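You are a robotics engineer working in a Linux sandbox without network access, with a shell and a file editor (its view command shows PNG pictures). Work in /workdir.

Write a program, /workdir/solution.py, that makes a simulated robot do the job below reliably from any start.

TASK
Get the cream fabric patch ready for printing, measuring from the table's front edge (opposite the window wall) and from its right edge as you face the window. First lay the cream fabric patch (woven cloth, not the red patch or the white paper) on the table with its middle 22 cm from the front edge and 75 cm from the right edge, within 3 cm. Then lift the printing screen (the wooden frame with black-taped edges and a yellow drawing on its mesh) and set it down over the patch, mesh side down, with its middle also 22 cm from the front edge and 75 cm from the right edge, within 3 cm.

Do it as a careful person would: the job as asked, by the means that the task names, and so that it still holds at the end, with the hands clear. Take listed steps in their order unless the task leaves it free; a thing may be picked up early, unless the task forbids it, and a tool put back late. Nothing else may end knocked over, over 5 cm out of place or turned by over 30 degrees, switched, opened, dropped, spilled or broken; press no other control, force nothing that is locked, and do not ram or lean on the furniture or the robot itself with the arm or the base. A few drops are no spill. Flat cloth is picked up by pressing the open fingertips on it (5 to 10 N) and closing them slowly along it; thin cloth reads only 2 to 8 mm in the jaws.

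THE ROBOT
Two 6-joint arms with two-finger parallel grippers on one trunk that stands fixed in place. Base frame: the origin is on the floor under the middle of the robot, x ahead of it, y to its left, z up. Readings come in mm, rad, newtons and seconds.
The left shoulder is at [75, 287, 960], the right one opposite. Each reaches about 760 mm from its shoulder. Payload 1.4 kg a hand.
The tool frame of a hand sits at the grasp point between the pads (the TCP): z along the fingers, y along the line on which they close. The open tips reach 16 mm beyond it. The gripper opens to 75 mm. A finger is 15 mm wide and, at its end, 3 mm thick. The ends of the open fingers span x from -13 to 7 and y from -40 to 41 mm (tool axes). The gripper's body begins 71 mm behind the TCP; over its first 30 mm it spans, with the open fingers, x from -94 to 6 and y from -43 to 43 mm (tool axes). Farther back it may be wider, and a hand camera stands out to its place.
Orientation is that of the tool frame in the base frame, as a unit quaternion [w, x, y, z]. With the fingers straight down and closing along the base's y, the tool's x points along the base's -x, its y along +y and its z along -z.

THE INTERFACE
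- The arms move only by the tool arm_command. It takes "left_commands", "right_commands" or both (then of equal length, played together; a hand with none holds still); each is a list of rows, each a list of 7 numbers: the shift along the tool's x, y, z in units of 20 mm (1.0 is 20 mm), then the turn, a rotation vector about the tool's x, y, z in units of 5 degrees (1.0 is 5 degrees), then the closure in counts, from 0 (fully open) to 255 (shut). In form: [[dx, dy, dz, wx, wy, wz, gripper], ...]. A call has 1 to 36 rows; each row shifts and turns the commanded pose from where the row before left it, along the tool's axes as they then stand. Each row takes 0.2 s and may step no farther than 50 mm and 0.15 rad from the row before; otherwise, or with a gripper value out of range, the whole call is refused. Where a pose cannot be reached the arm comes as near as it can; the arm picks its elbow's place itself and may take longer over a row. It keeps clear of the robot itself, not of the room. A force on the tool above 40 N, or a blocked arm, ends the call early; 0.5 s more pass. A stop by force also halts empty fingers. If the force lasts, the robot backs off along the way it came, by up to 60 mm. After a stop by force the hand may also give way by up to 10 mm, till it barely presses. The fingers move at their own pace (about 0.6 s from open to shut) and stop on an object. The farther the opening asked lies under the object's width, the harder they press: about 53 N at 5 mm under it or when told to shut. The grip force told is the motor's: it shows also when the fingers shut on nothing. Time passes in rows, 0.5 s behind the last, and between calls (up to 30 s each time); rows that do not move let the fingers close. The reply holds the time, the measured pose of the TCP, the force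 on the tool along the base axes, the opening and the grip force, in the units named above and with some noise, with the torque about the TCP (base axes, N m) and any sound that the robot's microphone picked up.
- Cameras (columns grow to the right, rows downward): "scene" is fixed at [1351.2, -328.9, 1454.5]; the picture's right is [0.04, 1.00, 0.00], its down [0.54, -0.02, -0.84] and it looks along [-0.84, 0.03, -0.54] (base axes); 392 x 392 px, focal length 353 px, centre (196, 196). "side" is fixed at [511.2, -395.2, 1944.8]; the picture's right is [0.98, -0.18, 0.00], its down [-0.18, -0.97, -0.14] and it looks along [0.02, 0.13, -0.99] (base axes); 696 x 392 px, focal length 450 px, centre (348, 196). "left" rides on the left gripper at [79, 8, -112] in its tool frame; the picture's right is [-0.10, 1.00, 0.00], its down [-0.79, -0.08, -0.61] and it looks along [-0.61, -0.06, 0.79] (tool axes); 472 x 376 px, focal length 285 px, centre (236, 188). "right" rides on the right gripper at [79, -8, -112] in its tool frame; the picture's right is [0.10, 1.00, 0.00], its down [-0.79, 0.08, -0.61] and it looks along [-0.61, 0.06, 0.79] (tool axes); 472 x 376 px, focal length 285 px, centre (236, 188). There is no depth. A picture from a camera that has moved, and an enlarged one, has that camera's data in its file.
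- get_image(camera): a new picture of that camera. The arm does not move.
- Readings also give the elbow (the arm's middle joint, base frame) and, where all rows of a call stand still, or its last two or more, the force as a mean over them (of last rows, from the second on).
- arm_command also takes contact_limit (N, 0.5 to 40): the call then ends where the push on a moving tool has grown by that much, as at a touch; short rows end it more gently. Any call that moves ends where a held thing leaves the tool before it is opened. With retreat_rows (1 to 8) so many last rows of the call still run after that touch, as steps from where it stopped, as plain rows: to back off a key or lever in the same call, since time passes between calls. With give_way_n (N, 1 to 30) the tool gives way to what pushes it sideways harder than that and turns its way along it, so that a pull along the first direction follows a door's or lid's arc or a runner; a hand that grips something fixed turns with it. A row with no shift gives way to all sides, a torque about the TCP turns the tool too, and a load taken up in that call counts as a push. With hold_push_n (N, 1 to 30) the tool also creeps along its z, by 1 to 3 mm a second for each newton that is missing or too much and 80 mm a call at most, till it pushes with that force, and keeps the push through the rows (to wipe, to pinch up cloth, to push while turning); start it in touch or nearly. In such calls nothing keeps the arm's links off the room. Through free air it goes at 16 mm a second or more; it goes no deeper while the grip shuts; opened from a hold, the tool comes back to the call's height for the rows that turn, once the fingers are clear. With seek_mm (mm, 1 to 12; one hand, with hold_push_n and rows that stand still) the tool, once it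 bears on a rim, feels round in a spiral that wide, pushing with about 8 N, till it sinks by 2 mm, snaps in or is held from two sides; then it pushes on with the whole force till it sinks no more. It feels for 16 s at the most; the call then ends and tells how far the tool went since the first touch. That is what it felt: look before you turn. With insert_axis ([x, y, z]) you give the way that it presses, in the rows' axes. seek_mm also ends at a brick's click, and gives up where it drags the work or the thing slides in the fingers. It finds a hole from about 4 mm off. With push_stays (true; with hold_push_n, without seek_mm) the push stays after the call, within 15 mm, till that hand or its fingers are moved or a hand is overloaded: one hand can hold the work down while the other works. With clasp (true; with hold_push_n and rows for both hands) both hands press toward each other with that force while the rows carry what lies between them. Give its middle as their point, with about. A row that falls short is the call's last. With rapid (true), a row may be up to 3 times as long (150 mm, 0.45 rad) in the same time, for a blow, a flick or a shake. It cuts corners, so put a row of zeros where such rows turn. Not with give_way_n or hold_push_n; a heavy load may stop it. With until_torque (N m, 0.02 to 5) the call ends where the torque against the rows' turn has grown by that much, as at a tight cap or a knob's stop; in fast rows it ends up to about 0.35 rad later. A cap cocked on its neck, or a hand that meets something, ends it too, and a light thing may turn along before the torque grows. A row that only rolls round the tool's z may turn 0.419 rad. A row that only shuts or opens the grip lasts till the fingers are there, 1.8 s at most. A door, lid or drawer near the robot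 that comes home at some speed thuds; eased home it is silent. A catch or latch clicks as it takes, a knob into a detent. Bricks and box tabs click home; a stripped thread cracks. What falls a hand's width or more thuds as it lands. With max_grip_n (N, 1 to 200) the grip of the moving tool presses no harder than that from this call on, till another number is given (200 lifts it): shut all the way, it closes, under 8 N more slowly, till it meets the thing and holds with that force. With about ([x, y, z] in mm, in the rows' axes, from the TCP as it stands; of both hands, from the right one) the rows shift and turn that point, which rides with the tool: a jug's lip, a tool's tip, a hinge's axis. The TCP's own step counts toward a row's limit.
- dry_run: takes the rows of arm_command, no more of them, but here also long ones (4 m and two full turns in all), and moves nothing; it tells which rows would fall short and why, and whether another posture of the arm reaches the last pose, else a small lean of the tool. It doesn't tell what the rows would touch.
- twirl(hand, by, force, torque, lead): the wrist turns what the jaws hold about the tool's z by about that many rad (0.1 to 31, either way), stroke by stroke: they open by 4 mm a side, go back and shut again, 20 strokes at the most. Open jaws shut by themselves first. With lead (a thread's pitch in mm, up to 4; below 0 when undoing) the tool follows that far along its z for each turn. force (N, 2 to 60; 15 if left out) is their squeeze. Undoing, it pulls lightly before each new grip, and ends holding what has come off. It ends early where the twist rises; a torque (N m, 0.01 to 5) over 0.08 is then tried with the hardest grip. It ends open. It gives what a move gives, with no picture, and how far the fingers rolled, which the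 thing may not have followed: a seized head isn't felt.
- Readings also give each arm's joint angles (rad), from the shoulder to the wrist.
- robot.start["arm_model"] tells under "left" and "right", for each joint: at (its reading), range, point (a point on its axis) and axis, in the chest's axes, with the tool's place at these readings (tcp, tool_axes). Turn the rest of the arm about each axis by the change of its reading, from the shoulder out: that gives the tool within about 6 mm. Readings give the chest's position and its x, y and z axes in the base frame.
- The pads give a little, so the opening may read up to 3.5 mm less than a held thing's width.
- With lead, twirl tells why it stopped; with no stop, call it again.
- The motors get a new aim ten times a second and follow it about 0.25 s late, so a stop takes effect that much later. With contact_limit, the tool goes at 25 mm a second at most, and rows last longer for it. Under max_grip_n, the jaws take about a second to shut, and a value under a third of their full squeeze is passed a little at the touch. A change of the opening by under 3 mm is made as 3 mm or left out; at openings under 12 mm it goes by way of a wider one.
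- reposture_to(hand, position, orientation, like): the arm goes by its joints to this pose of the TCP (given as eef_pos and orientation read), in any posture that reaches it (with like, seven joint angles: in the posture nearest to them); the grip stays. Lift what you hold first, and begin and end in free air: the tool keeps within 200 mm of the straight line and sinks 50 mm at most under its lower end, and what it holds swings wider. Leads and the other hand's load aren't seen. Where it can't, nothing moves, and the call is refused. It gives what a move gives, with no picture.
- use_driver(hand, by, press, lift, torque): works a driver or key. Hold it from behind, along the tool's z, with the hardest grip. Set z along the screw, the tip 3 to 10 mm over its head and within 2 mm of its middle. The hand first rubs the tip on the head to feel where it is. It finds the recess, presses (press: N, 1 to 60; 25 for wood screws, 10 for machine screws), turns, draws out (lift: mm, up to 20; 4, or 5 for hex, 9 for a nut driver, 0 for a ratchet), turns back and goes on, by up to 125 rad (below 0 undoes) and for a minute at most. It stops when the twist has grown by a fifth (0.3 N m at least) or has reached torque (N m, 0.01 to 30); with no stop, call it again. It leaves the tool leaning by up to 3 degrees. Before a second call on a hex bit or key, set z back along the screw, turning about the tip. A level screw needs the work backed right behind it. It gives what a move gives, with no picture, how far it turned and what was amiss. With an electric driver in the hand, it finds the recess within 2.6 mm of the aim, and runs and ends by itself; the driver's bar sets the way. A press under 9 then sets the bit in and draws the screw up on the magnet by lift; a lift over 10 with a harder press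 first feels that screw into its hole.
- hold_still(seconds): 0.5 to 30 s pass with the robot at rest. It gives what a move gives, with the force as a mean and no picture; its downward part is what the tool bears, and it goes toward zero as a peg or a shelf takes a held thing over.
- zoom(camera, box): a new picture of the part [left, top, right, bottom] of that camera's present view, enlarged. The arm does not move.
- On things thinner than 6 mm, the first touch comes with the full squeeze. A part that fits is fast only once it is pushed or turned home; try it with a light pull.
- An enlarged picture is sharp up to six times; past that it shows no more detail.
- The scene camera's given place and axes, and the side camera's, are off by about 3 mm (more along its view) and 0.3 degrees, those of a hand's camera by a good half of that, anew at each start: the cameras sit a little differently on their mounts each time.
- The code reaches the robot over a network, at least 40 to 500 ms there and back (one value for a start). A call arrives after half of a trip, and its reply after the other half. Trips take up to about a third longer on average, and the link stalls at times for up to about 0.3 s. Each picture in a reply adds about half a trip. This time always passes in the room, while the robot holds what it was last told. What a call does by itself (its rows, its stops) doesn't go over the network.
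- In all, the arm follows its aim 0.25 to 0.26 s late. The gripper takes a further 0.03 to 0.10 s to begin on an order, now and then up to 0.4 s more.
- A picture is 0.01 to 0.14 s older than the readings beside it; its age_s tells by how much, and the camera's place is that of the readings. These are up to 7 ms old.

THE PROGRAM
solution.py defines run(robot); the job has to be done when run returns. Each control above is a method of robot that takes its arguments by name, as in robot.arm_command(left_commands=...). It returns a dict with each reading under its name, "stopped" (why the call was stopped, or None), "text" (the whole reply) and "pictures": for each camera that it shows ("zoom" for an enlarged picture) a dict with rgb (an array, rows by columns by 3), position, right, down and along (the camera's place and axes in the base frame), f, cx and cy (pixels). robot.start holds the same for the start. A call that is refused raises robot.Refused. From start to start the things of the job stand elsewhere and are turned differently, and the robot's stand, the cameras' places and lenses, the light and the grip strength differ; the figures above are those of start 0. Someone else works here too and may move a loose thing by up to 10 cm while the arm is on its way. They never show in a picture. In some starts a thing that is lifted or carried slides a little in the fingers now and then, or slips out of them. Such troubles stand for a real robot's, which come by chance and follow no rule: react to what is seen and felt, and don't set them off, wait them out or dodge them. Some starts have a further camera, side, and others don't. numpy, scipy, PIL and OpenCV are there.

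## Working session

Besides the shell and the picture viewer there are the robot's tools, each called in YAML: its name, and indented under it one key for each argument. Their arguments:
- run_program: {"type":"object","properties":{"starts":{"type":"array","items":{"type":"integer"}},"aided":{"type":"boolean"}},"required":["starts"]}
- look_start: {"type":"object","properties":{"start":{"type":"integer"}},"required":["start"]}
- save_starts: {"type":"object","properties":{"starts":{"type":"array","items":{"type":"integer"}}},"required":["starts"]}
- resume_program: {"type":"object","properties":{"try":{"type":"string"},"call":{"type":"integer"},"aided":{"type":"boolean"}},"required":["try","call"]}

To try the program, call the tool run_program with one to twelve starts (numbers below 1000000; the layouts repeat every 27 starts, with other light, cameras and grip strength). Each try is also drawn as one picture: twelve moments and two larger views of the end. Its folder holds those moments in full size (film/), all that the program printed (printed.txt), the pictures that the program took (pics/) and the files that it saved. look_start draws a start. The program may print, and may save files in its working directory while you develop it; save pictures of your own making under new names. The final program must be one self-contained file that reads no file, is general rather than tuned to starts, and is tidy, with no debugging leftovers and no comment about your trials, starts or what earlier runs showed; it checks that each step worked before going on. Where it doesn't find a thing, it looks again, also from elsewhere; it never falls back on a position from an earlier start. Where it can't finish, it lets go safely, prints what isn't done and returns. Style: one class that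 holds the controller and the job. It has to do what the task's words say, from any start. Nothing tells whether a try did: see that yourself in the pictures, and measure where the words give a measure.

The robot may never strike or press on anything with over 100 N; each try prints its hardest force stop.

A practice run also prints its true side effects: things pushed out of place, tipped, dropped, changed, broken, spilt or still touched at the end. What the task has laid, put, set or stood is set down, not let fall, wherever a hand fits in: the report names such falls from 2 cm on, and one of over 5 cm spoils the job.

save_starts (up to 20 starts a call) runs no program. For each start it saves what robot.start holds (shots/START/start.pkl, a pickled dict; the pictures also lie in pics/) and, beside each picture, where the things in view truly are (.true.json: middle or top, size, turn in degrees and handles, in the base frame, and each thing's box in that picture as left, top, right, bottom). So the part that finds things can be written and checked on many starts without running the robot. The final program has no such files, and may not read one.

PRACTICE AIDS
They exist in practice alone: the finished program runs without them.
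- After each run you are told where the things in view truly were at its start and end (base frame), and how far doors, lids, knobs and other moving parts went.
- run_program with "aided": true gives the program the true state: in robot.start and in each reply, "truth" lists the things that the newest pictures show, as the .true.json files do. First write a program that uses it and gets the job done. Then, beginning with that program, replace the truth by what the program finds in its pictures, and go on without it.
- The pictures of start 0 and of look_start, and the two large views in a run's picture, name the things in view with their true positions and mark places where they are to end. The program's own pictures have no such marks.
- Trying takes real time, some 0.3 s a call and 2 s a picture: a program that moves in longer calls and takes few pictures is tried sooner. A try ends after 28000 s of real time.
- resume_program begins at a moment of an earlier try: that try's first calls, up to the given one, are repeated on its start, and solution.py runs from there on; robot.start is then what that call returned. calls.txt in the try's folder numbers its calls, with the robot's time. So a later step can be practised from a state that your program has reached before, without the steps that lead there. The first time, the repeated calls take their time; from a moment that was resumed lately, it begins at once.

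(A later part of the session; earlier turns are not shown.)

View /workdir/dev/v/a.png

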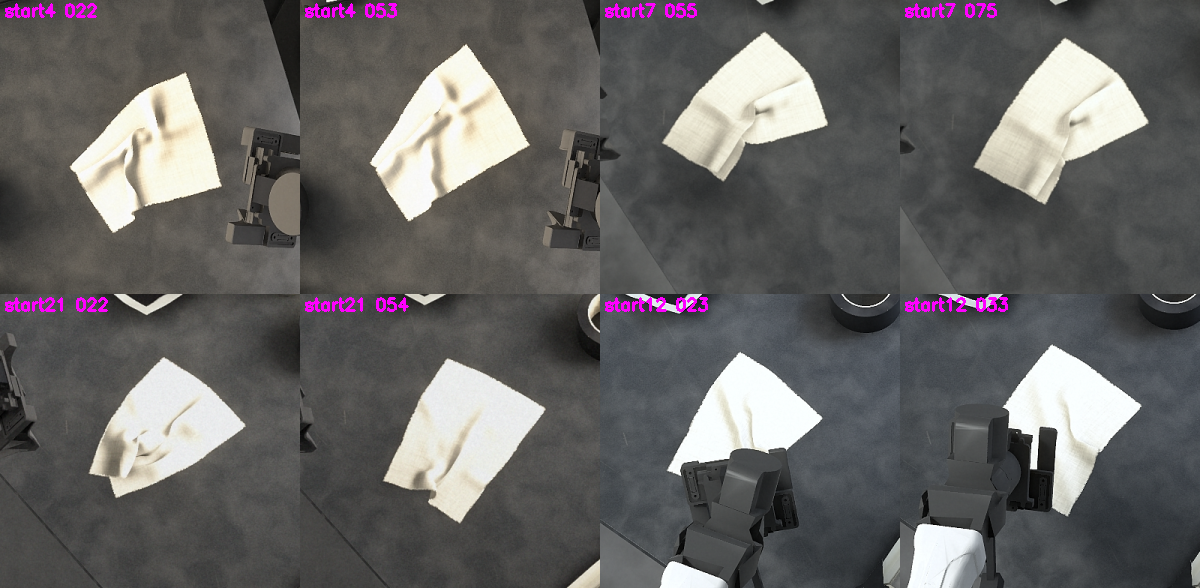

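```bash
cd /workdir && wc -l src/*.py && cat src/a_geo.py
```

```text
  437 src/a_geo.py
  385 src/b_ctl.py
  305 src/c_job.py
 1127 total
"""Lay the cream patch at its place on the table and set the printing screen down over it.

Lengths are in mm and angles in degrees. A pose is a pair (position, rotation matrix) in the
base frame. The pose of a flat thing is that of the middle of its top, x along its first size.
"""
import re
from itertools import product

import cv2
import numpy as np
from scipy import ndimage
from scipy.spatial.transform import Rotation

FROM_FRONT, FROM_RIGHT = 220, 750
USUAL_TABLE_HEIGHT = 850          # only where the search begins; the pictures refine it

PATCH_SIZE = np.array([218.0, 170.0])
SCREEN_SIZE = np.array([308.0, 406.0])
SCREEN_WOOD = np.array([291.0, 394.5])   # the pale part of its top, inside the black tape
SCREEN_HEIGHT, BAR_WIDTH = 18, 30

FINGERTIP = 17                    # height of the TCP when the tips touch the table
CARRY_CLOTH = 20                  # room under the fingertips while they carry the patch
CARRY_SCREEN = 28                 # room under the carried screen
LOAD_FLEX = 3                     # how far the screen's weight bends the hand, unseen by the joints

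# Places of the screen's middle, ahead and to the left of the measured place.
OVER = (0, -6)                    # a shade to the right, clear of what lies on the left
BESIDE = (-15, -330)              # leaves room for the patch
HAND_OVER = (-30, -90)            # within reach of both hands

# Ways to grip the screen's near bar, the best first: hand, heading, tilt.
GRIPS = ([("right", 90, tilt) for tilt in (10, 15, 5, 20, 0, 25, 30, 35)]
         + [(hand, -90, tilt) for hand in ("right", "left") for tilt in (10, 20, 0, 30)])

HANDS = ("left", "right")
OPEN, HALF_OPEN, SHUT = 0, 120, 255
FULL_WIDTH = 75
UP = np.array([0.0, 0.0, 1.0])
ON_TABLE = (30, 30, 0.01, 0.001, 0.001, 10)   # play of a lying thing: mm x3, degrees x3
IN_HAND = (10, 10, 3, 2, 3, 4)                # play of the held screen
OF_HAND = (8, 8, 8, 5, 5, 5)                  # play of a hand's read pose


# ---------------------------------------------------------------- geometry

def turn(*vector):
    return Rotation.from_rotvec(vector, degrees=True).as_matrix()


def turn_vector(rotation):
    return Rotation.from_matrix(rotation).as_rotvec(degrees=True)


def heading_of(rotation):
    return np.degrees(np.arctan2(rotation[1, 0], rotation[0, 0]))


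def hand_rotation(heading, tilt):
    """Fingers down and tilted toward the heading, closing level and across it."""
    return turn(0, 0, heading) @ turn(0, -tilt, 0) @ np.diag([-1.0, 1.0, -1.0])


def shifted(pose, shift):
    return pose[0] + shift, pose[1]


def direction(heading):
    return turn(0, 0, heading)[:, 0]


def level(vector):
    """The level unit vector that points the same way."""
    return direction(bearing(np.zeros(2), vector))


def bearing(start, end):
    return np.degrees(np.arctan2(end[1] - start[1], end[0] - start[0]))


def at_height(point, height):
    return np.array([point[0], point[1], float(height)])


def gap(a, b):
    """Distance over the table."""
    return float(np.linalg.norm((a - b)[:2]))


def corners(pose, size):
    signs = np.array([[1, 1, 0], [-1, 1, 0], [-1, -1, 0], [1, -1, 0]])
    return pose[0] + (signs * [*size, 0] / 2) @ pose[1].T


def screen_body(pose):
    top = corners(pose, SCREEN_SIZE)
    return np.vstack([top, top - SCREEN_HEIGHT * pose[1][:, 2]])


def handle(pose):
    """The middle of the top of the screen's near bar."""
    return pose[0] - pose[1][:, 0] * (SCREEN_SIZE[0] - BAR_WIDTH) / 2


def outline_pose(outline):
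    along = outline[0] - outline[1] + outline[3] - outline[2]
    return outline.mean(0), turn(0, 0, bearing(np.zeros(2), along))


def flatness(outline):
    """The share of the patch's own area that its outline covers."""
    return cv2.contourArea(outline[:, :2].astype(np.float32)) / PATCH_SIZE.prod()


def depth_inside(outline, point):
    return cv2.pointPolygonTest(outline[:, :2].astype(np.float32), point[:2].tolist(), True)


def overlap(outline_a, outline_b):
    a, b = (cv2.convexHull(o[:, :2].astype(np.float32)) for o in (outline_a, outline_b))
    return cv2.intersectConvexConvex(a, b)[0] > 0


def rectangle(size, margin):
    """Points along a rectangle's sides, short of its corners, and their outward normals."""
    points, normals = [], []
    for axis in (0, 1):
        half = size[1 - axis] / 2 - margin
        along = np.linspace(-half, half, int(half / 4) + 1)
        for normal in (np.eye(3)[axis], -np.eye(3)[axis]):
            points.append(normal * size[axis] / 2 + along[:, None] * np.eye(3)[1 - axis])
            normals.append(np.tile(normal, (len(along), 1)))
    return np.vstack(points), np.vstack(normals)


def outline_shape(outline):
    """The patch's shape, stretched so that its corners are those of the outline."""
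    pose = outline_pose(outline)
    plain = corners((np.zeros(3), np.eye(3)), PATCH_SIZE)[:, :2]
    local = ((outline - pose[0]) @ pose[1])[:, :2]
    warp = cv2.getPerspectiveTransform(plain.astype(np.float32), local.astype(np.float32))
    points = cv2.perspectiveTransform(PATCH_SHAPE[0][None, :, :2], warp)[0]
    return np.c_[points, np.zeros(len(points))], PATCH_SHAPE[1]


def cloth_depth(rotation):
    """How far under the cloth to command the fingertips for about 9 N: a stretched arm is softer."""
    return 10 + 55 * np.linalg.norm(rotation[:2, 2])


def other(hand):
    return HANDS[hand == "left"]


def level_grid(xs, ys, height):
    x, y = np.meshgrid(xs, ys, indexing="ij")
    return np.stack([x, y, np.full(x.shape, float(height))], -1)


PATCH_SHAPE = rectangle(PATCH_SIZE, 8)
SCREEN_SHAPE = rectangle(SCREEN_WOOD, 42)


# ---------------------------------------------------------------- pictures

def project(view, points):
    ray = points - view["position"]
    depth = np.maximum(ray @ view["along"], 1e-3)
    return np.stack([view["cx"] + view["f"] * (ray @ view["right"]) / depth,
                     view["cy"] + view["f"] * (ray @ view["down"]) / depth], -1)


def sample(view, points, layer="pale"):
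    """The picture's values at points of the room; nan where they are not seen."""
    pixel = project(view, points) - 0.5
    return ndimage.map_coordinates(view[layer], [pixel[..., 1], pixel[..., 0]],
                                   order=1, cval=np.nan)


def hidden_behind(view, bodies):
    """A copy of the view, blind where convex bodies (points, radius) stand."""
    mask = np.zeros(view["pale"].shape, np.uint8)
    angles = np.linspace(0, 2 * np.pi, 12, endpoint=False)
    circle = np.c_[np.cos(angles), np.sin(angles)]
    for points, radius in bodies:
        depth = (points - view["position"]) @ view["along"]
        if depth.min() > 10:
            rim = project(view, points)[:, None] + (view["f"] * radius / depth)[:, None, None] * circle
            hull = cv2.convexHull(np.clip(rim.reshape(-1, 2), -5000, 5000).astype(np.int32))
            cv2.fillConvexPoly(mask, hull, 1)
    return dict(view, pale=np.where(mask, np.nan, view["pale"]))


def pixel_size(view, points, normals):
    """How many mm one pixel spans across level lines with these normals."""
    here = project(view, points)
    across = project(view, points + normals) - here
    along = project(view, points + np.cross(UP, normals)) - here
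    area = np.abs(across[..., 0] * along[..., 1] - across[..., 1] * along[..., 0])
    return np.clip(np.linalg.norm(along, axis=-1) / np.maximum(area, 1e-6), 0.2, 30)


def search(views, shape, height, count):
    """The level poses at which a pale shape best matches the edges in the views."""
    cell = 5.0
    grid = level_grid(np.arange(100, 1150, cell), np.arange(-1000, 900, cell), height)
    slope, seen = np.zeros((2, *grid.shape[:2])), np.zeros(grid.shape[:2])
    for view in views:
        step = np.array(np.gradient(ndimage.gaussian_filter(sample(view, grid), 1.0, truncate=2)))
        slope += np.nan_to_num(step / (np.hypot(*step) + 0.06))
        seen += np.isfinite(step.sum(0))
    layers = np.array([*(slope / np.maximum(seen, 1)), seen > 0], np.float32)
    points, normals = shape
    radius = int(np.linalg.norm(points, axis=1).max() / cell) + 2
    headings, scores = range(-88, 90, 4), []
    for heading in headings:
        rotation = turn(0, 0, heading)
        cells = tuple(np.round((points @ rotation.T)[:, :2] / cell + radius).astype(int).T)
        sums = []
        for layer, weights in zip(layers, [*(-normals @ rotation.T).T[:2], 1]):
            kernel = np.zeros((2 * radius + 1,) * 2, np.float32)
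            np.add.at(kernel, cells, weights)
            sums.append(cv2.filter2D(layer, -1, kernel, borderType=cv2.BORDER_CONSTANT))
        scores.append(2 * (sums[0] + sums[1]) / (sums[2] + len(points)))
    best, which = np.max(scores, 0), np.argmax(scores, 0)
    found = []
    for _ in range(count):
        peak = np.unravel_index(best.argmax(), best.shape)
        found.append((float(best[peak]), (grid[peak].copy(), turn(0, 0, headings[which[peak]]))))
        best[np.linalg.norm(grid - grid[peak], axis=-1) < 50] = -1
    return found


def trace(view, points, normals, reach):
    """Along each normal: where pale turns to dark, how strongly (nan if unseen), the pixel size."""
    size = pixel_size(view, points, normals)
    spread = np.linspace(-1, 1, 41)
    offsets = spread * np.maximum(reach, 2.5 * size)[:, None]
    width = np.maximum(size, offsets[:, 1] - offsets[:, 0])[:, None]
    along = np.cross(UP, normals)[:, None]

    def profile(offset):
        line = points[:, None] + offset[..., None] * normals[:, None]
        return np.mean([sample(view, line + side * along) for side in (-2.5, 0, 2.5)], 0)

    drop = profile(offsets - width) - profile(offsets + width)
    seen = np.isfinite(drop[:, 12:29]).all(1)
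    drop = np.nan_to_num(drop)
    peak = np.arange(len(points)), (drop * (1 - 0.3 * spread ** 2)).argmax(1)
    near = np.abs(offsets - offsets[peak][:, None]) <= 1.5 * width
    weights = np.maximum(drop - 0.6 * drop[peak][:, None], 0) * near + 1e-9
    return (weights * offsets).sum(1) / weights.sum(1), np.where(seen, drop[peak], np.nan), size


def robust_solve(design, values, noise, reach, play, used=0):
    """Least squares that disregards strays and keeps used + answer within about play."""
    answer, play = np.zeros(design.shape[1]), np.asarray(play, float)
    for soft in reach / np.array([1, 2, 4, 4, 4]):
        stray = (values - design @ answer) / np.maximum(soft, 1.5 * noise)
        weights = 1 / (2 * noise * (1 + stray ** 2)) ** 2
        answer = np.linalg.solve(design.T @ (design * weights[:, None]) + np.diag(play ** -2),
                                 design.T @ (weights * values) - used / play ** 2)
    return answer


def fit(views, shape, pose, play, pivot=None):
    """Move a pose, within its play about the pivot, till the shape lies on the seen edges.

    Returns the pose and the match: the share of the seen outline that agrees with the shape.
    """
    position, rotation = pose
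    pivot = position if pivot is None else pivot
    used = np.zeros(6)
    for reach in (20, 12, 8, 6, 6):
        points, normals = position + shape[0] @ rotation.T, shape[1] @ rotation.T
        design, values, noise, seen = [], [], [], 0
        for view in views:
            offset, contrast, size = trace(view, points, normals, reach)
            ray, clear = points - view["position"], contrast > 0.1
            way = normals - np.outer((ray * normals).sum(1) / (ray @ rotation[:, 2]), rotation[:, 2])
            design.append(np.c_[way, np.radians(np.cross(points - pivot, way))][clear])
            values.append(offset[clear])
            noise.append(np.hypot(size / 2, 1)[clear])
            seen += np.isfinite(contrast).sum()
        design, values, noise = map(np.concatenate, (design, values, noise))
        step = robust_solve(design, values, noise, reach, play, used)
        position = pivot + step[:3] + turn(*step[3:]) @ (position - pivot)
        rotation, pivot, used = turn(*step[3:]) @ rotation, pivot + step[:3], used + step
    agreeing = np.sum(np.abs(values - design @ step) < np.maximum(4, 2 * noise))
    return (position, rotation), agreeing / max(seen, 0.25 * len(points))


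def traced_shape(views, shape, pose):
    """The shape with its points moved onto the real, slightly wavy outline, where that is seen."""
    points, normals = shape
    total, weight = np.zeros(len(points)), np.full(len(points), 1e-3)
    for view in views:
        offset, contrast, size = trace(view, pose[0] + points @ pose[1].T, normals @ pose[1].T, 6)
        trust = ((contrast > 0.1) & (np.abs(offset) < 7)) / (1 + size ** 2)
        total, weight = total + trust * offset, weight + trust
    return points + (total / weight)[:, None] * normals, normals


def swing_onto(view, shape, pose, pivot):
    """The pose, turned about the pivot by the few degrees that lay the shape on the picture."""
    slope = np.array(np.gradient(ndimage.gaussian_filter(view["pale"], 3, truncate=2)))
    slope /= np.hypot(*slope) + 0.03
    view = dict(view, slope_down=slope[0], slope_right=slope[1])
    angles = np.arange(-9, 9.1, 1.5)
    vectors = np.stack(np.meshgrid(angles, angles, angles), -1).reshape(-1, 3)
    turns = Rotation.from_rotvec(vectors, degrees=True).as_matrix()
    points = pivot + np.einsum("kij,nj->kni", turns, pose[0] + shape[0] @ pose[1].T - pivot)
    along = np.einsum("kij,nj->kni", turns, np.cross(UP, shape[1] @ pose[1].T))
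    along = project(view, points + along) - project(view, points)
    along /= np.linalg.norm(along, axis=-1, keepdims=True) + 1e-9
    votes = (sample(view, points, "slope_right") * along[..., 1]
             - sample(view, points, "slope_down") * along[..., 0])
    scores = 2 * np.nansum(votes, 1) / (np.isfinite(votes).sum(1) + len(shape[0]))
    best = turns[np.argmax(scores - 0.0005 * (vectors ** 2).sum(1))]
    return pivot + best @ (pose[0] - pivot), best @ pose[1]


def moved_view(view, seen, true):
    """The view from where its camera must be, if a thing seen at one pose truly has the other."""
    rotation = true[1] @ seen[1].T
    axes = {key: rotation @ view[key] for key in ("right", "down", "along")}
    return dict(view, position=true[0] + rotation @ (view["position"] - seen[0]), **axes)


def evenly_pale(views, pose, size):
    """The share of a rectangle's seen inside that is pale, or at most in shadow."""
    inside = level_grid(*(np.linspace(-s / 2 + 15, s / 2 - 15, 16) for s in size), 0)
    values = [sample(view, pose[0] + inside @ pose[1].T) for view in views]
    values = [v[np.isfinite(v)] for v in values if np.isfinite(v).sum() > 20]
    if not values:
        return 0
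    return np.mean(np.concatenate([v > np.percentile(v, 90) - 0.6 for v in values]))


def yellow_inside(views, pose):
    """Whether the middle of a frame shows a drawing that is yellower than the mesh round it."""
    spots = pose[0] + level_grid(*[np.arange(-80, 81, 4.0)] * 2, -SCREEN_HEIGHT) @ pose[1].T
    for view in views:
        rgb = view["rgb"].astype(np.float32) + 20
        yellow = sample(dict(view, yellow=1 - rgb[..., 2] / rgb[..., 1]), spots, "yellow")
        yellow = yellow[np.isfinite(sample(view, spots))]
        if len(yellow) > 100 and np.percentile(yellow, 97) - np.median(yellow) > 0.04:
            return True
    return False


def cloth_corners(views, pose):
    """The corners of the patch, each side fitted by itself, and the share of the outline that fits."""
    points, normals = PATCH_SHAPE
    lines, agreeing, seen = [], 0, 0
    for normal in np.array([[1.0, 0, 0], [0, 1, 0], [-1, 0, 0], [0, -1, 0]]):
        side, tangent = points[normals @ normal > 0.5], np.cross(UP, normal)
        design, line = np.c_[np.ones(len(side)), side @ tangent], np.zeros(2)
        outward = np.tile(pose[1] @ normal, (len(side), 1))
        for reach in (30, 15, 8):
            here = pose[0] + (side + np.outer(design @ line, normal)) @ pose[1].T
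            offset, contrast, size = np.hstack([trace(view, here, outward, reach) for view in views])
            clear, rows = contrast > 0.1, np.tile(design, (len(views), 1))
            step = robust_solve(rows[clear], offset[clear], np.hypot(size / 2, 1)[clear],
                                reach, (20, 0.2), line)
            line += step
        agreeing += np.sum(clear & (np.abs(offset - rows @ step) < np.maximum(6, size)))
        seen += np.isfinite(contrast).sum()
        lines.append([*(normal - line[1] * tangent)[:2], side[0] @ normal + line[0]])
    pairs = np.stack([lines, np.roll(lines, -1, 0)], 1)
    meeting = np.linalg.solve(pairs[..., :2], pairs[..., 2:])[..., 0]
    return pose[0] + meeting @ pose[1][:, :2].T, agreeing / max(seen, 1)


def rumpled_outline(views, around):
    """A rectangle like the pale spot near a point, of its area; None unless it is wholly seen."""
    cell = 4.0
    span = np.arange(-260, 261, cell)
    grid = level_grid(around[0] + span, around[1] + span, around[2])
    paleness = np.full(grid.shape[:2], np.nan)
    for layer in (sample(view, grid) for view in views):
        if np.isfinite(layer).mean() > 0.2:
            table, cloth = np.nanpercentile(layer, (30, 97))
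            # Cloth is pale from every side, glare only from some.
            paleness = np.fmin(paleness, (layer - table) / max(cloth - table, 0.3))
    mask = ndimage.binary_fill_holes(ndimage.binary_closing(paleness > 0.5))
    labels, count = ndimage.label(ndimage.binary_opening(mask, np.ones((3, 3)), iterations=4))
    spots = [labels == label for label in range(1, count + 1)]
    spots = [spot for spot in spots if 0.25 < spot.sum() * cell ** 2 / PATCH_SIZE.prod() < 1.15]
    if not spots:
        return None
    spot = min(spots, key=lambda spot: gap(grid[spot].mean(0), around))
    rim = ndimage.binary_dilation(spot, iterations=3) & ~spot
    if np.isnan(paleness[rim]).mean() > 0.15 or gap(grid[spot].mean(0), around) > 170:
        return None
    _, size, heading = cv2.minAreaRect(grid[spot][:, :2].astype(np.float32))
    if size[0] < size[1]:
        size, heading = size[::-1], heading - 90
    size = np.array(size) * cell * np.sqrt(spot.sum() / np.prod(size))
    return corners((grid[spot].mean(0), turn(0, 0, heading)), size)


def first_edge(view, origin, heading, span, depth):
    """Distance to the first long straight edge across a heading, and the heading square to it."""
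    normal, tangent, _ = turn(0, 0, heading).T
    distances, pieces = np.arange(0, depth, 2.0), np.arange(*span, 32.0)
    grid = (origin + distances[:, None, None, None] * normal
            + (pieces[:, None] + np.arange(-14, 15, 4))[..., None] * tangent)
    size = np.clip(pixel_size(view, grid[:, :, 4:5], normal), 1.5, 10)[..., None]
    rises = np.diff([sample(view, grid + k * size * normal).mean(-1)
                     for k in (-3.6, -1.2, 1.2, 3.6)], axis=0)
    steps = rises[1] - (rises[0] + rises[2]) / 2
    slants = np.arange(-2, 2.1, 0.25)
    rows = (distances[:, None] - np.tan(np.radians(slants))[:, None, None] * pieces) / 2
    lines = ndimage.map_coordinates(steps * (steps * rises[1] > 0),
                                    np.broadcast_arrays(rows, np.arange(len(pieces))),
                                    order=0, cval=np.nan)
    lines = np.sqrt(np.maximum(lines[..., 1:] * lines[..., :-1], 0))   # neighbours must agree
    quality = np.nansum(lines ** 2 / (lines ** 2 + 0.05 ** 2), -1) / (np.isfinite(lines).sum(-1) + 2)
    hits = np.flatnonzero(quality.max(0) > 0.45)
    if not len(hits):
        return None
    strength = (np.nansum(np.sqrt(lines), -1) * (quality > 0.45))[:, :hits[0] + 10]
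    slant, distance = np.unravel_index(strength.argmax(), strength.shape)
    return distances[distance], heading + slants[slant]


def agreed_edge(views, *where):
    """The edge on which most views agree, and how many do. Lines on the floor lie farther out."""
    edges = np.array([edge for edge in (first_edge(view, *where) for view in views) if edge])
    if not len(edges):
        return None, 0
    edges = edges[np.argsort(edges[:, 0])]
    alike = np.abs(edges[:, :1] - edges[:, 0]) < 18
    group = edges[alike[alike.sum(1).argmax()]]
    return np.median(group, 0), len(group)
```

```bash
cd /workdir && cat src/b_ctl.py
```

```text
class PrintingJob:
    """Controller of the two arms, and the job that they do."""

    def __init__(self, robot):
        self.robot = robot
        self.readings = dict(robot.start)
        self.lenses = {name: picture for name, picture in robot.start["pictures"].items()
                       if name not in HANDS}
        self.arms = {hand: self.arm_model(hand) for hand in HANDS}
        self.command = {hand: self.reading(hand) for hand in HANDS}
        self.closure = {hand: OPEN for hand in HANDS}
        self.errors = {hand: (np.zeros(3), np.eye(3)) for hand in HANDS}   # of the read poses
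        self.alignment = {}                               # fixed camera: (seen pose, true pose)
        self.table = USUAL_TABLE_HEIGHT
        self.goal = self.patch = self.outline = self.screen = None
        self.patch_laid = False
        self.pinches_left = self.spreads_left = 3

    # ------------------------------------------------------------ kinematics

    def arm_model(self, hand):
        model = {key: np.array(value, float)
                 for key, value in self.readings["arm_model"][hand].items()
                 if key in ("at", "range", "point", "axis", "tcp", "tool_axes")}
        chest = np.array(self.readings["chest position"])
        real = np.linalg.norm(model["axis"], axis=1) > 0
        axes = model["axis"][real]
        return {"real": real, "at": model["at"][real], "range": model["range"][real],
                "points": model["point"][real] + chest,
                "axes": axes / np.linalg.norm(axes, axis=1, keepdims=True),
                "tcp": model["tcp"] + chest, "tool": model["tool_axes"].T}

    def shoulder(self, hand):
        return self.arms[hand]["points"][0]

    def chain(self, hand, angles):
        """The tool's pose at these joint angles, and the joints' points and axes."""
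        arm = self.arms[hand]
        turns = Rotation.from_rotvec(arm["axes"] * (angles - arm["at"])[:, None]).as_matrix()
        rotation, shift, points, axes = np.eye(3), np.zeros(3), [], []
        for point, axis, joint in zip(arm["points"], arm["axes"], turns):
            points.append(rotation @ point + shift)
            axes.append(rotation @ axis)
            rotation, shift = rotation @ joint, rotation @ (point - joint @ point) + shift
        tool = rotation @ arm["tcp"] + shift, rotation @ arm["tool"]
        return tool, np.array(points), np.array(axes)

    def reaches(self, hand, *poses, spare):
        """Whether the hand gets to all these poses with mm to spare; a straight arm moves jerkily."""
        arm = self.arms[hand]
        angles = arm["at"]
        for position, rotation in (self.as_read(hand, pose) for pose in poses):
            position = position + spare * level(position - self.shoulder(hand))
            for _ in range(25):
                tool, points, axes = self.chain(hand, angles)
                error = np.r_[position - tool[0], 3.5 * turn_vector(rotation @ tool[1].T)]
                if np.linalg.norm(error) < 1:
                    break
                jacobian = np.vstack([np.cross(axes, tool[0] - points).T, 200 * axes.T])
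                step = jacobian.T @ np.linalg.solve(jacobian @ jacobian.T + 25 * np.eye(6), error)
                angles = np.clip(angles + step * min(1, 0.4 / np.abs(step).max()), *arm["range"].T)
            else:
                return False
        return True

    def reading(self, hand):
        w, x, y, z = self.readings[hand + "_orientation"]
        return (np.array(self.readings[hand + "_eef_pos"], float),
                Rotation.from_quat([x, y, z, w]).as_matrix())

    def arm_swing(self, hand, position):
        return turn(0, 0, bearing(self.shoulder(hand), position))

    def skew(self, hand, position):
        """The turn from the read hand to the true one; it swings round with the arm."""
        swing = self.arm_swing(hand, position)
        return swing @ self.errors[hand][1] @ swing.T

    def as_true(self, hand, pose):
        return pose[0] + self.errors[hand][0], self.skew(hand, pose[0]) @ pose[1]

    def as_read(self, hand, pose):
        position = pose[0] - self.errors[hand][0]
        return position, self.skew(hand, position).T @ pose[1]

    def pose(self, hand):
        return self.as_true(hand, self.reading(hand))

    def aim(self, hand):
        return self.as_true(hand, self.command[hand])

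    def width(self, hand):
        return self.readings[hand + "_grip_width"]

    # ------------------------------------------------------------ motion

    def send(self, hand, steps):
        """Play steps, each a pose as read and a closure; False if they were stopped or fell short."""
        for first in range(0, len(steps), 36):
            poses, rows = [self.command[hand]], []
            for (position, rotation), closure in steps[first:first + 36]:
                start, facing = poses[-1]
                rows.append([*facing.T @ (position - start) / 20, *turn_vector(facing.T @ rotation) / 5, closure])
                poses.append((position, rotation))
            reply = self.robot.arm_command(**{hand + "_commands": np.array(rows, float).tolist()})
            self.readings.update(reply)
            short = re.search(r"out of reach.*?row (\d+)", reply["text"])
            self.command[hand] = self.reading(hand) if reply["stopped"] else poses[int(short[1]) if short else -1]
            if reply["stopped"] or short:
                return False
        return True

    def move(self, hand, *poses, step=30):
        """Command the hand along straight lines through the poses, step mm a row."""
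        path = [self.command[hand]]
        for position, rotation in (self.as_read(hand, pose) for pose in poses):
            start, facing = path[-1]
            swing = turn_vector(facing.T @ rotation)
            count = int(max(np.linalg.norm(position - start), 4 * np.linalg.norm(swing)) / step) + 1
            path += [(start + share * (position - start), facing @ turn(*share * swing))
                     for share in np.linspace(0, 1, count + 1)[1:]]
        return self.send(hand, [(pose, self.closure[hand]) for pose in path[1:]])

    def settle(self, hand, pose, step):
        """Move to a pose, making up for the present sag of the soft joints."""
        (position, rotation), aim = self.pose(hand), self.aim(hand)
        return self.move(hand, (aim[0] + pose[0] - position, pose[1] @ rotation.T @ aim[1]), step=step)

    def grip(self, hand, closure, rows):
        """Open or close the jaws evenly over so many rows, going on where a call is cut short."""
        self.closure[hand] = closure
        for _ in range(4):
            present = np.clip(SHUT * (1 - self.width(hand) / FULL_WIDTH), OPEN, SHUT)
            closures = [*np.linspace(present, closure, rows + 1)[1:], closure]
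            if self.send(hand, [(self.command[hand], value) for value in closures]):
                return

    def rise(self, hand):
        """Lift the fingertips off whatever lies on the table, and draw them back along the fingers."""
        position, rotation = self.pose(hand)
        if position[2] < self.table + 60:
            position = position + 18 * UP
            back = rotation[:, 2] * (self.table + 85 - position[2]) / rotation[2, 2]
            self.move(hand, (position, rotation), (position + back, rotation), step=10)

    def travel(self, hand, pose, closure=OPEN):
        """Take the empty hand to a pose well above the things on the table, if need be by its joints."""
        self.rise(hand)
        self.closure[hand] = closure
        arrived = self.move(hand, pose)
        position, rotation = self.pose(hand)
        if arrived and np.linalg.norm([*(position - pose[0]), *7 * turn_vector(rotation @ pose[1].T)]) < 25:
            return
        position, rotation = self.as_read(hand, pose)
        x, y, z, w = Rotation.from_matrix(rotation).as_quat().tolist()
        try:
            reply = self.robot.reposture_to(hand=hand, position=position.tolist(), orientation=[w, x, y, z],
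                                            like=self.readings[hand + "_joint angles"])
        except self.robot.Refused:
            self.command[hand] = self.reading(hand)
            return
        self.readings.update(reply)
        self.command[hand] = self.reading(hand) if reply["stopped"] else (position, rotation)

    def rest(self, hand):
        """Draw the hand back, clear of the work and of the other arm."""
        place = at_height(self.shoulder(hand) + [190, 0, 0], self.table + 160)
        if gap(self.pose(hand)[0], place) > 30:
            self.travel(hand, (place, hand_rotation(0, 10)))

    def press(self, hand, pose, depth):
        """Lower the fingertips till the table holds them depth mm above their command.

        Returns the pose at the height at which they came to rest.
        """
        # Tilted fingers creep forward as the wrist gives, so the command is drawn back.
        place, height = pose[0] - 1.1 * depth * pose[1][:, 2], pose[0][2]
        for _ in range(4):
            self.move(hand, (at_height(place, height - depth), pose[1]), step=5)
            height = self.pose(hand)[0][2]
            if abs(height - self.aim(hand)[0][2] - depth) < 4:
                break
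        return at_height(pose[0], height), pose[1]

    def drag(self, hand, shift):
        """Draw the pressing fingertips over the table, keeping up their pressure."""
        start, (aim, rotation) = self.pose(hand)[0], self.aim(hand)
        for share in np.linspace(0, 1, int(np.linalg.norm(shift) / 70) + 2)[1:]:
            height = self.pose(hand)[0][2] - (start[2] - aim[2])
            if not self.move(hand, (at_height(aim + share * shift, height), rotation), step=6):
                return
        lag = at_height(start + shift - self.pose(hand)[0], 0)
        self.move(hand, shifted(self.aim(hand), lag.clip(-20, 20)), step=6)

    # ------------------------------------------------------------ seeing

    def own_bodies(self, camera):
        """Convex pieces of the robot that may stand in a camera's view."""
        bodies = []
        for hand in HANDS:
            position, rotation = self.pose(hand)
            finger = np.array([[-13, 0, 16], [7, 2, 16], [-50, 0, -55], [18, 0, -55],
                               [-50, 12, -55], [18, 18, -55]]) + [0, self.width(hand) / 2, 0]
            for side in (1, -1):
                bodies.append((position + finger * [1, side, 1] @ rotation.T, 3 if camera == hand else 10))
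            if camera != hand:
                angles = np.array(self.readings[hand + "_joint angles"])[self.arms[hand]["real"]]
                joints = self.chain(hand, angles)[1]
                palm = np.array([[x, y, -80] for x in (-80, 0) for y in (-35, 35)])
                bodies.append((np.vstack([position + palm @ rotation.T, joints[-1]]), 35))
                bodies.append((position + np.array([[0, 0, -100], [85, 0, -115]]) @ rotation.T, 30))
                bodies += [(joints[i:i + 2], 62) for i in range(len(joints) - 1)]
        return bodies

    def view(self, camera, picture=None):
        """A picture with its layer of paleness, placed as well as known, blind where the robot shows."""
        picture = picture or self.robot.get_image(camera=camera)["pictures"][camera]
        rgb = picture["rgb"].astype(np.float32)
        view = dict(picture, name=camera, pale=np.log(np.minimum(rgb[..., 1], rgb.mean(-1)) + 20))
        if camera in HANDS:
            view["pale"][int(0.72 * len(rgb)):] = np.nan   # the gripper's own body
            view = moved_view(view, self.reading(camera), self.pose(camera))
        elif camera in self.alignment:
            view = moved_view(view, *self.alignment[camera])
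        return hidden_behind(view, self.own_bodies(camera))

    def room_views(self):
        return [self.view(camera) for camera in self.lenses]

    def close_views(self, pose, size):
        """Enlarged views of a level rectangle, from the fixed cameras that have it in sight."""
        views = []
        for camera, lens in self.lenses.items():
            pixels, limit = project(lens, corners(pose, size)), lens["rgb"].shape[1::-1]
            low, high = (np.clip(p, 0, limit) for p in (pixels.min(0) - 8, pixels.max(0) + 8))
            if min(high - low) > 20:
                reply = self.robot.zoom(camera=camera, box=[int(v) for v in (*low, *high)])
                views.append(self.view(camera, reply["pictures"]["zoom"]))
        return views

    def look_toward(self, hand, point, tilt):
        """Hold the hand's camera over the table so that it sees this point."""
        shoulder = self.shoulder(hand)
        heading = bearing(shoulder, point)
        distance = np.clip(gap(point, shoulder) - 150 - 3.5 * tilt, 170, 300 + 3 * tilt)
        place = at_height(shoulder + distance * direction(heading), self.table + 160 + 3 * tilt)
        self.travel(hand, (place, hand_rotation(heading, tilt)))

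    def looks(self, last, size):
        """Sets of views in which to seek a thing, from the quickest look to the most laborious."""
        if last is None:
            yield [self.view(camera, picture) for camera, picture in self.lenses.items()]
        else:
            yield self.close_views(last, size + 240)
        for hand in HANDS:
            self.rest(hand)
        views = self.room_views()
        yield views
        if last is not None:
            hand = min(HANDS, key=lambda hand: gap(self.shoulder(hand), last[0]))
            self.look_toward(hand, last[0], 20)
            yield views + [self.view(hand)]
            self.rest(hand)
        for heading, hand in product((0, -35, 35), HANDS):
            self.look_toward(hand, self.shoulder(hand) + 550 * direction(heading), 25)
            view, tcp = self.view(hand), self.pose(hand)[0]
            for roll, pitch in [(0, 0), (3, 3), (-3, 3), (3, -3), (-3, -3)]:   # the hand may be askew
                yield [moved_view(view, (tcp, np.eye(3)), (tcp, turn(roll, pitch, 0)))]
            self.rest(hand)

    def calibrate(self, hand, shape, pose):
        """Learn how the hand's read pose is off, from a thing of known pose in its camera.

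        Returns a list with the rightly placed view, or an empty one if the thing is not made out.
        """
        reading = self.reading(hand)
        view, tcp = moved_view(self.view(hand), self.pose(hand), reading), reading[0]
        seen, match = fit([view], shape, swing_onto(view, shape, pose, tcp), OF_HAND, tcp)
        skew, swing = pose[1] @ seen[1].T, self.arm_swing(hand, tcp)
        offset = pose[0] + skew @ (tcp - seen[0]) - tcp
        if match < 0.6 or np.linalg.norm(offset) > 30 or np.linalg.norm(turn_vector(skew)) > 13:
            return []
        self.errors[hand] = offset, swing.T @ skew @ swing
        return [moved_view(view, seen, pose)]

    # ------------------------------------------------------------ finding

    def screen_in(self, views):
        """The pose of the pale frame with a yellow drawing in it, or None."""
        for score, pose in search(views, SCREEN_SHAPE, self.table + SCREEN_HEIGHT, 2):
            pose, match = fit(views, SCREEN_SHAPE, pose, (30, 30, 6, 1, 1, 10))
            if score > 0.45 and match > 0.5 and yellow_inside(views, pose):
                return pose[0], turn(0, 0, heading_of(pose[1]))
        return None

    def find_screen(self):
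        """Update the pose of the lying screen; returns the views that show it."""
        for views in self.looks(self.screen, SCREEN_SIZE):
            pose = self.screen_in(views)
            if pose:
                self.screen = pose
                return views
        raise RuntimeError("the printing screen is not to be seen")

    def patch_in(self, views):
        """The outline of the pale rectangle that best passes for the patch (or None), and its match."""
        views = [hidden_behind(view, [(screen_body(self.screen), 6)]) for view in views]
        best, found = 0.2, (None, 0)
        for score, pose in search(views, PATCH_SHAPE, self.table + 1, 5):
            outline, match = cloth_corners(views, pose)
            pose = outline_pose(outline)
            if self.patch is None:
                likely = min(gap(pose[0], self.shoulder(hand)) for hand in HANDS) < 760
            else:
                likely = gap(pose[0], self.patch[0]) < 220
            score *= match * evenly_pale(views, pose, PATCH_SIZE * 0.9) ** 3
            if likely and score > best and 0.8 < flatness(outline) < 1.12:
                best, found = score, (outline, match)
        return found

    def find_patch(self):
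        """Update the pose and the outline of the patch; returns the views that show it."""
        for views in self.looks(self.patch, PATCH_SIZE):
            outline, match = self.patch_in(views)
            if self.patch is not None and match < 0.75:
                # It may lie in folds. That takes more than one view to tell from glare.
                views = [hidden_behind(view, [(screen_body(self.screen), 6)]) for view in views]
                spot = rumpled_outline(views, self.patch[0]) if len(views) > 1 else None
                outline = spot if spot is not None or match < 0.6 else outline
            if outline is not None:
                self.patch, self.outline = outline_pose(outline), outline
                return views
        raise RuntimeError("the cream patch is not to be seen")

    def patch_moved(self):
        """Whether a quick look shows the patch elsewhere than it was."""
        outline, match = self.patch_in(self.close_views(self.patch, PATCH_SIZE + 240))
        return match > 0.7 and gap(outline.mean(0), self.patch[0]) > 20

    def align_cameras(self):
        """Take the table's height from the screen's size, and make the fixed cameras agree on it."""
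        poses, weights = {}, []
        for view in self.close_views(self.screen, SCREEN_SIZE + 40):
            pose, match = fit([view], SCREEN_SHAPE, self.screen, (30, 30, 40, 0.001, 0.001, 10))
            if match > 0.7:
                ray = view["position"] - pose[0]
                poses[view["name"]] = pose
                weights.append((ray[2] / (ray @ ray)) ** 2)
        if poses:
            middle = np.average([pose[0] for pose in poses.values()], 0, weights)
            self.alignment = {name: (pose, (middle, pose[1])) for name, pose in poses.items()}
            self.screen, self.table = (middle, self.screen[1]), middle[2] - SCREEN_HEIGHT

    def measure_goal(self):
        """Find the table's front and right edges, and from them the place."""
        views = []
        for aside in (130, 260, 0):
            fixed = self.find_screen()
            self.find_patch()
            self.look_toward("left", self.patch[0], 0)
            fresh = self.calibrate("left", PATCH_SHAPE, self.patch)
            self.look_toward("right", self.screen[0] - [0, aside, 0], 25)
            fresh += self.calibrate("right", traced_shape(fixed, SCREEN_SHAPE, self.screen), self.screen)
            things = [(screen_body(self.screen), 10), (self.outline, 10)]
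            views = [view for view in views if view["name"] in HANDS]
            views += [hidden_behind(view, things) for view in fresh + self.room_views()]
            both = np.array([self.screen[0], self.patch[0]])
            origin = np.array([both[:, 0].min(), both[:, 1].mean(), self.table])
            half = np.ptp(both[:, 1]) / 2 + 350
            front, front_votes = agreed_edge(views, origin, 180, (-half, half), 450)
            if not front_votes:
                continue
            outward, rightward, _ = turn(0, 0, front[1]).T
            origin = origin + (front[0] - FROM_FRONT) * outward
            origin = origin + rightward * ((both - origin) @ rightward).max()
            right, right_votes = agreed_edge(views, origin, front[1] + 90, (-200, 500), 700)
            if right_votes:
                self.goal = origin + (right[0] - FROM_RIGHT) * rightward, turn(0, 0, front[1] - 180)
                if min(front_votes, right_votes) > 1:
                    return
        if self.goal is None:
            raise RuntimeError("the table's front and right edges are not to be seen")
```

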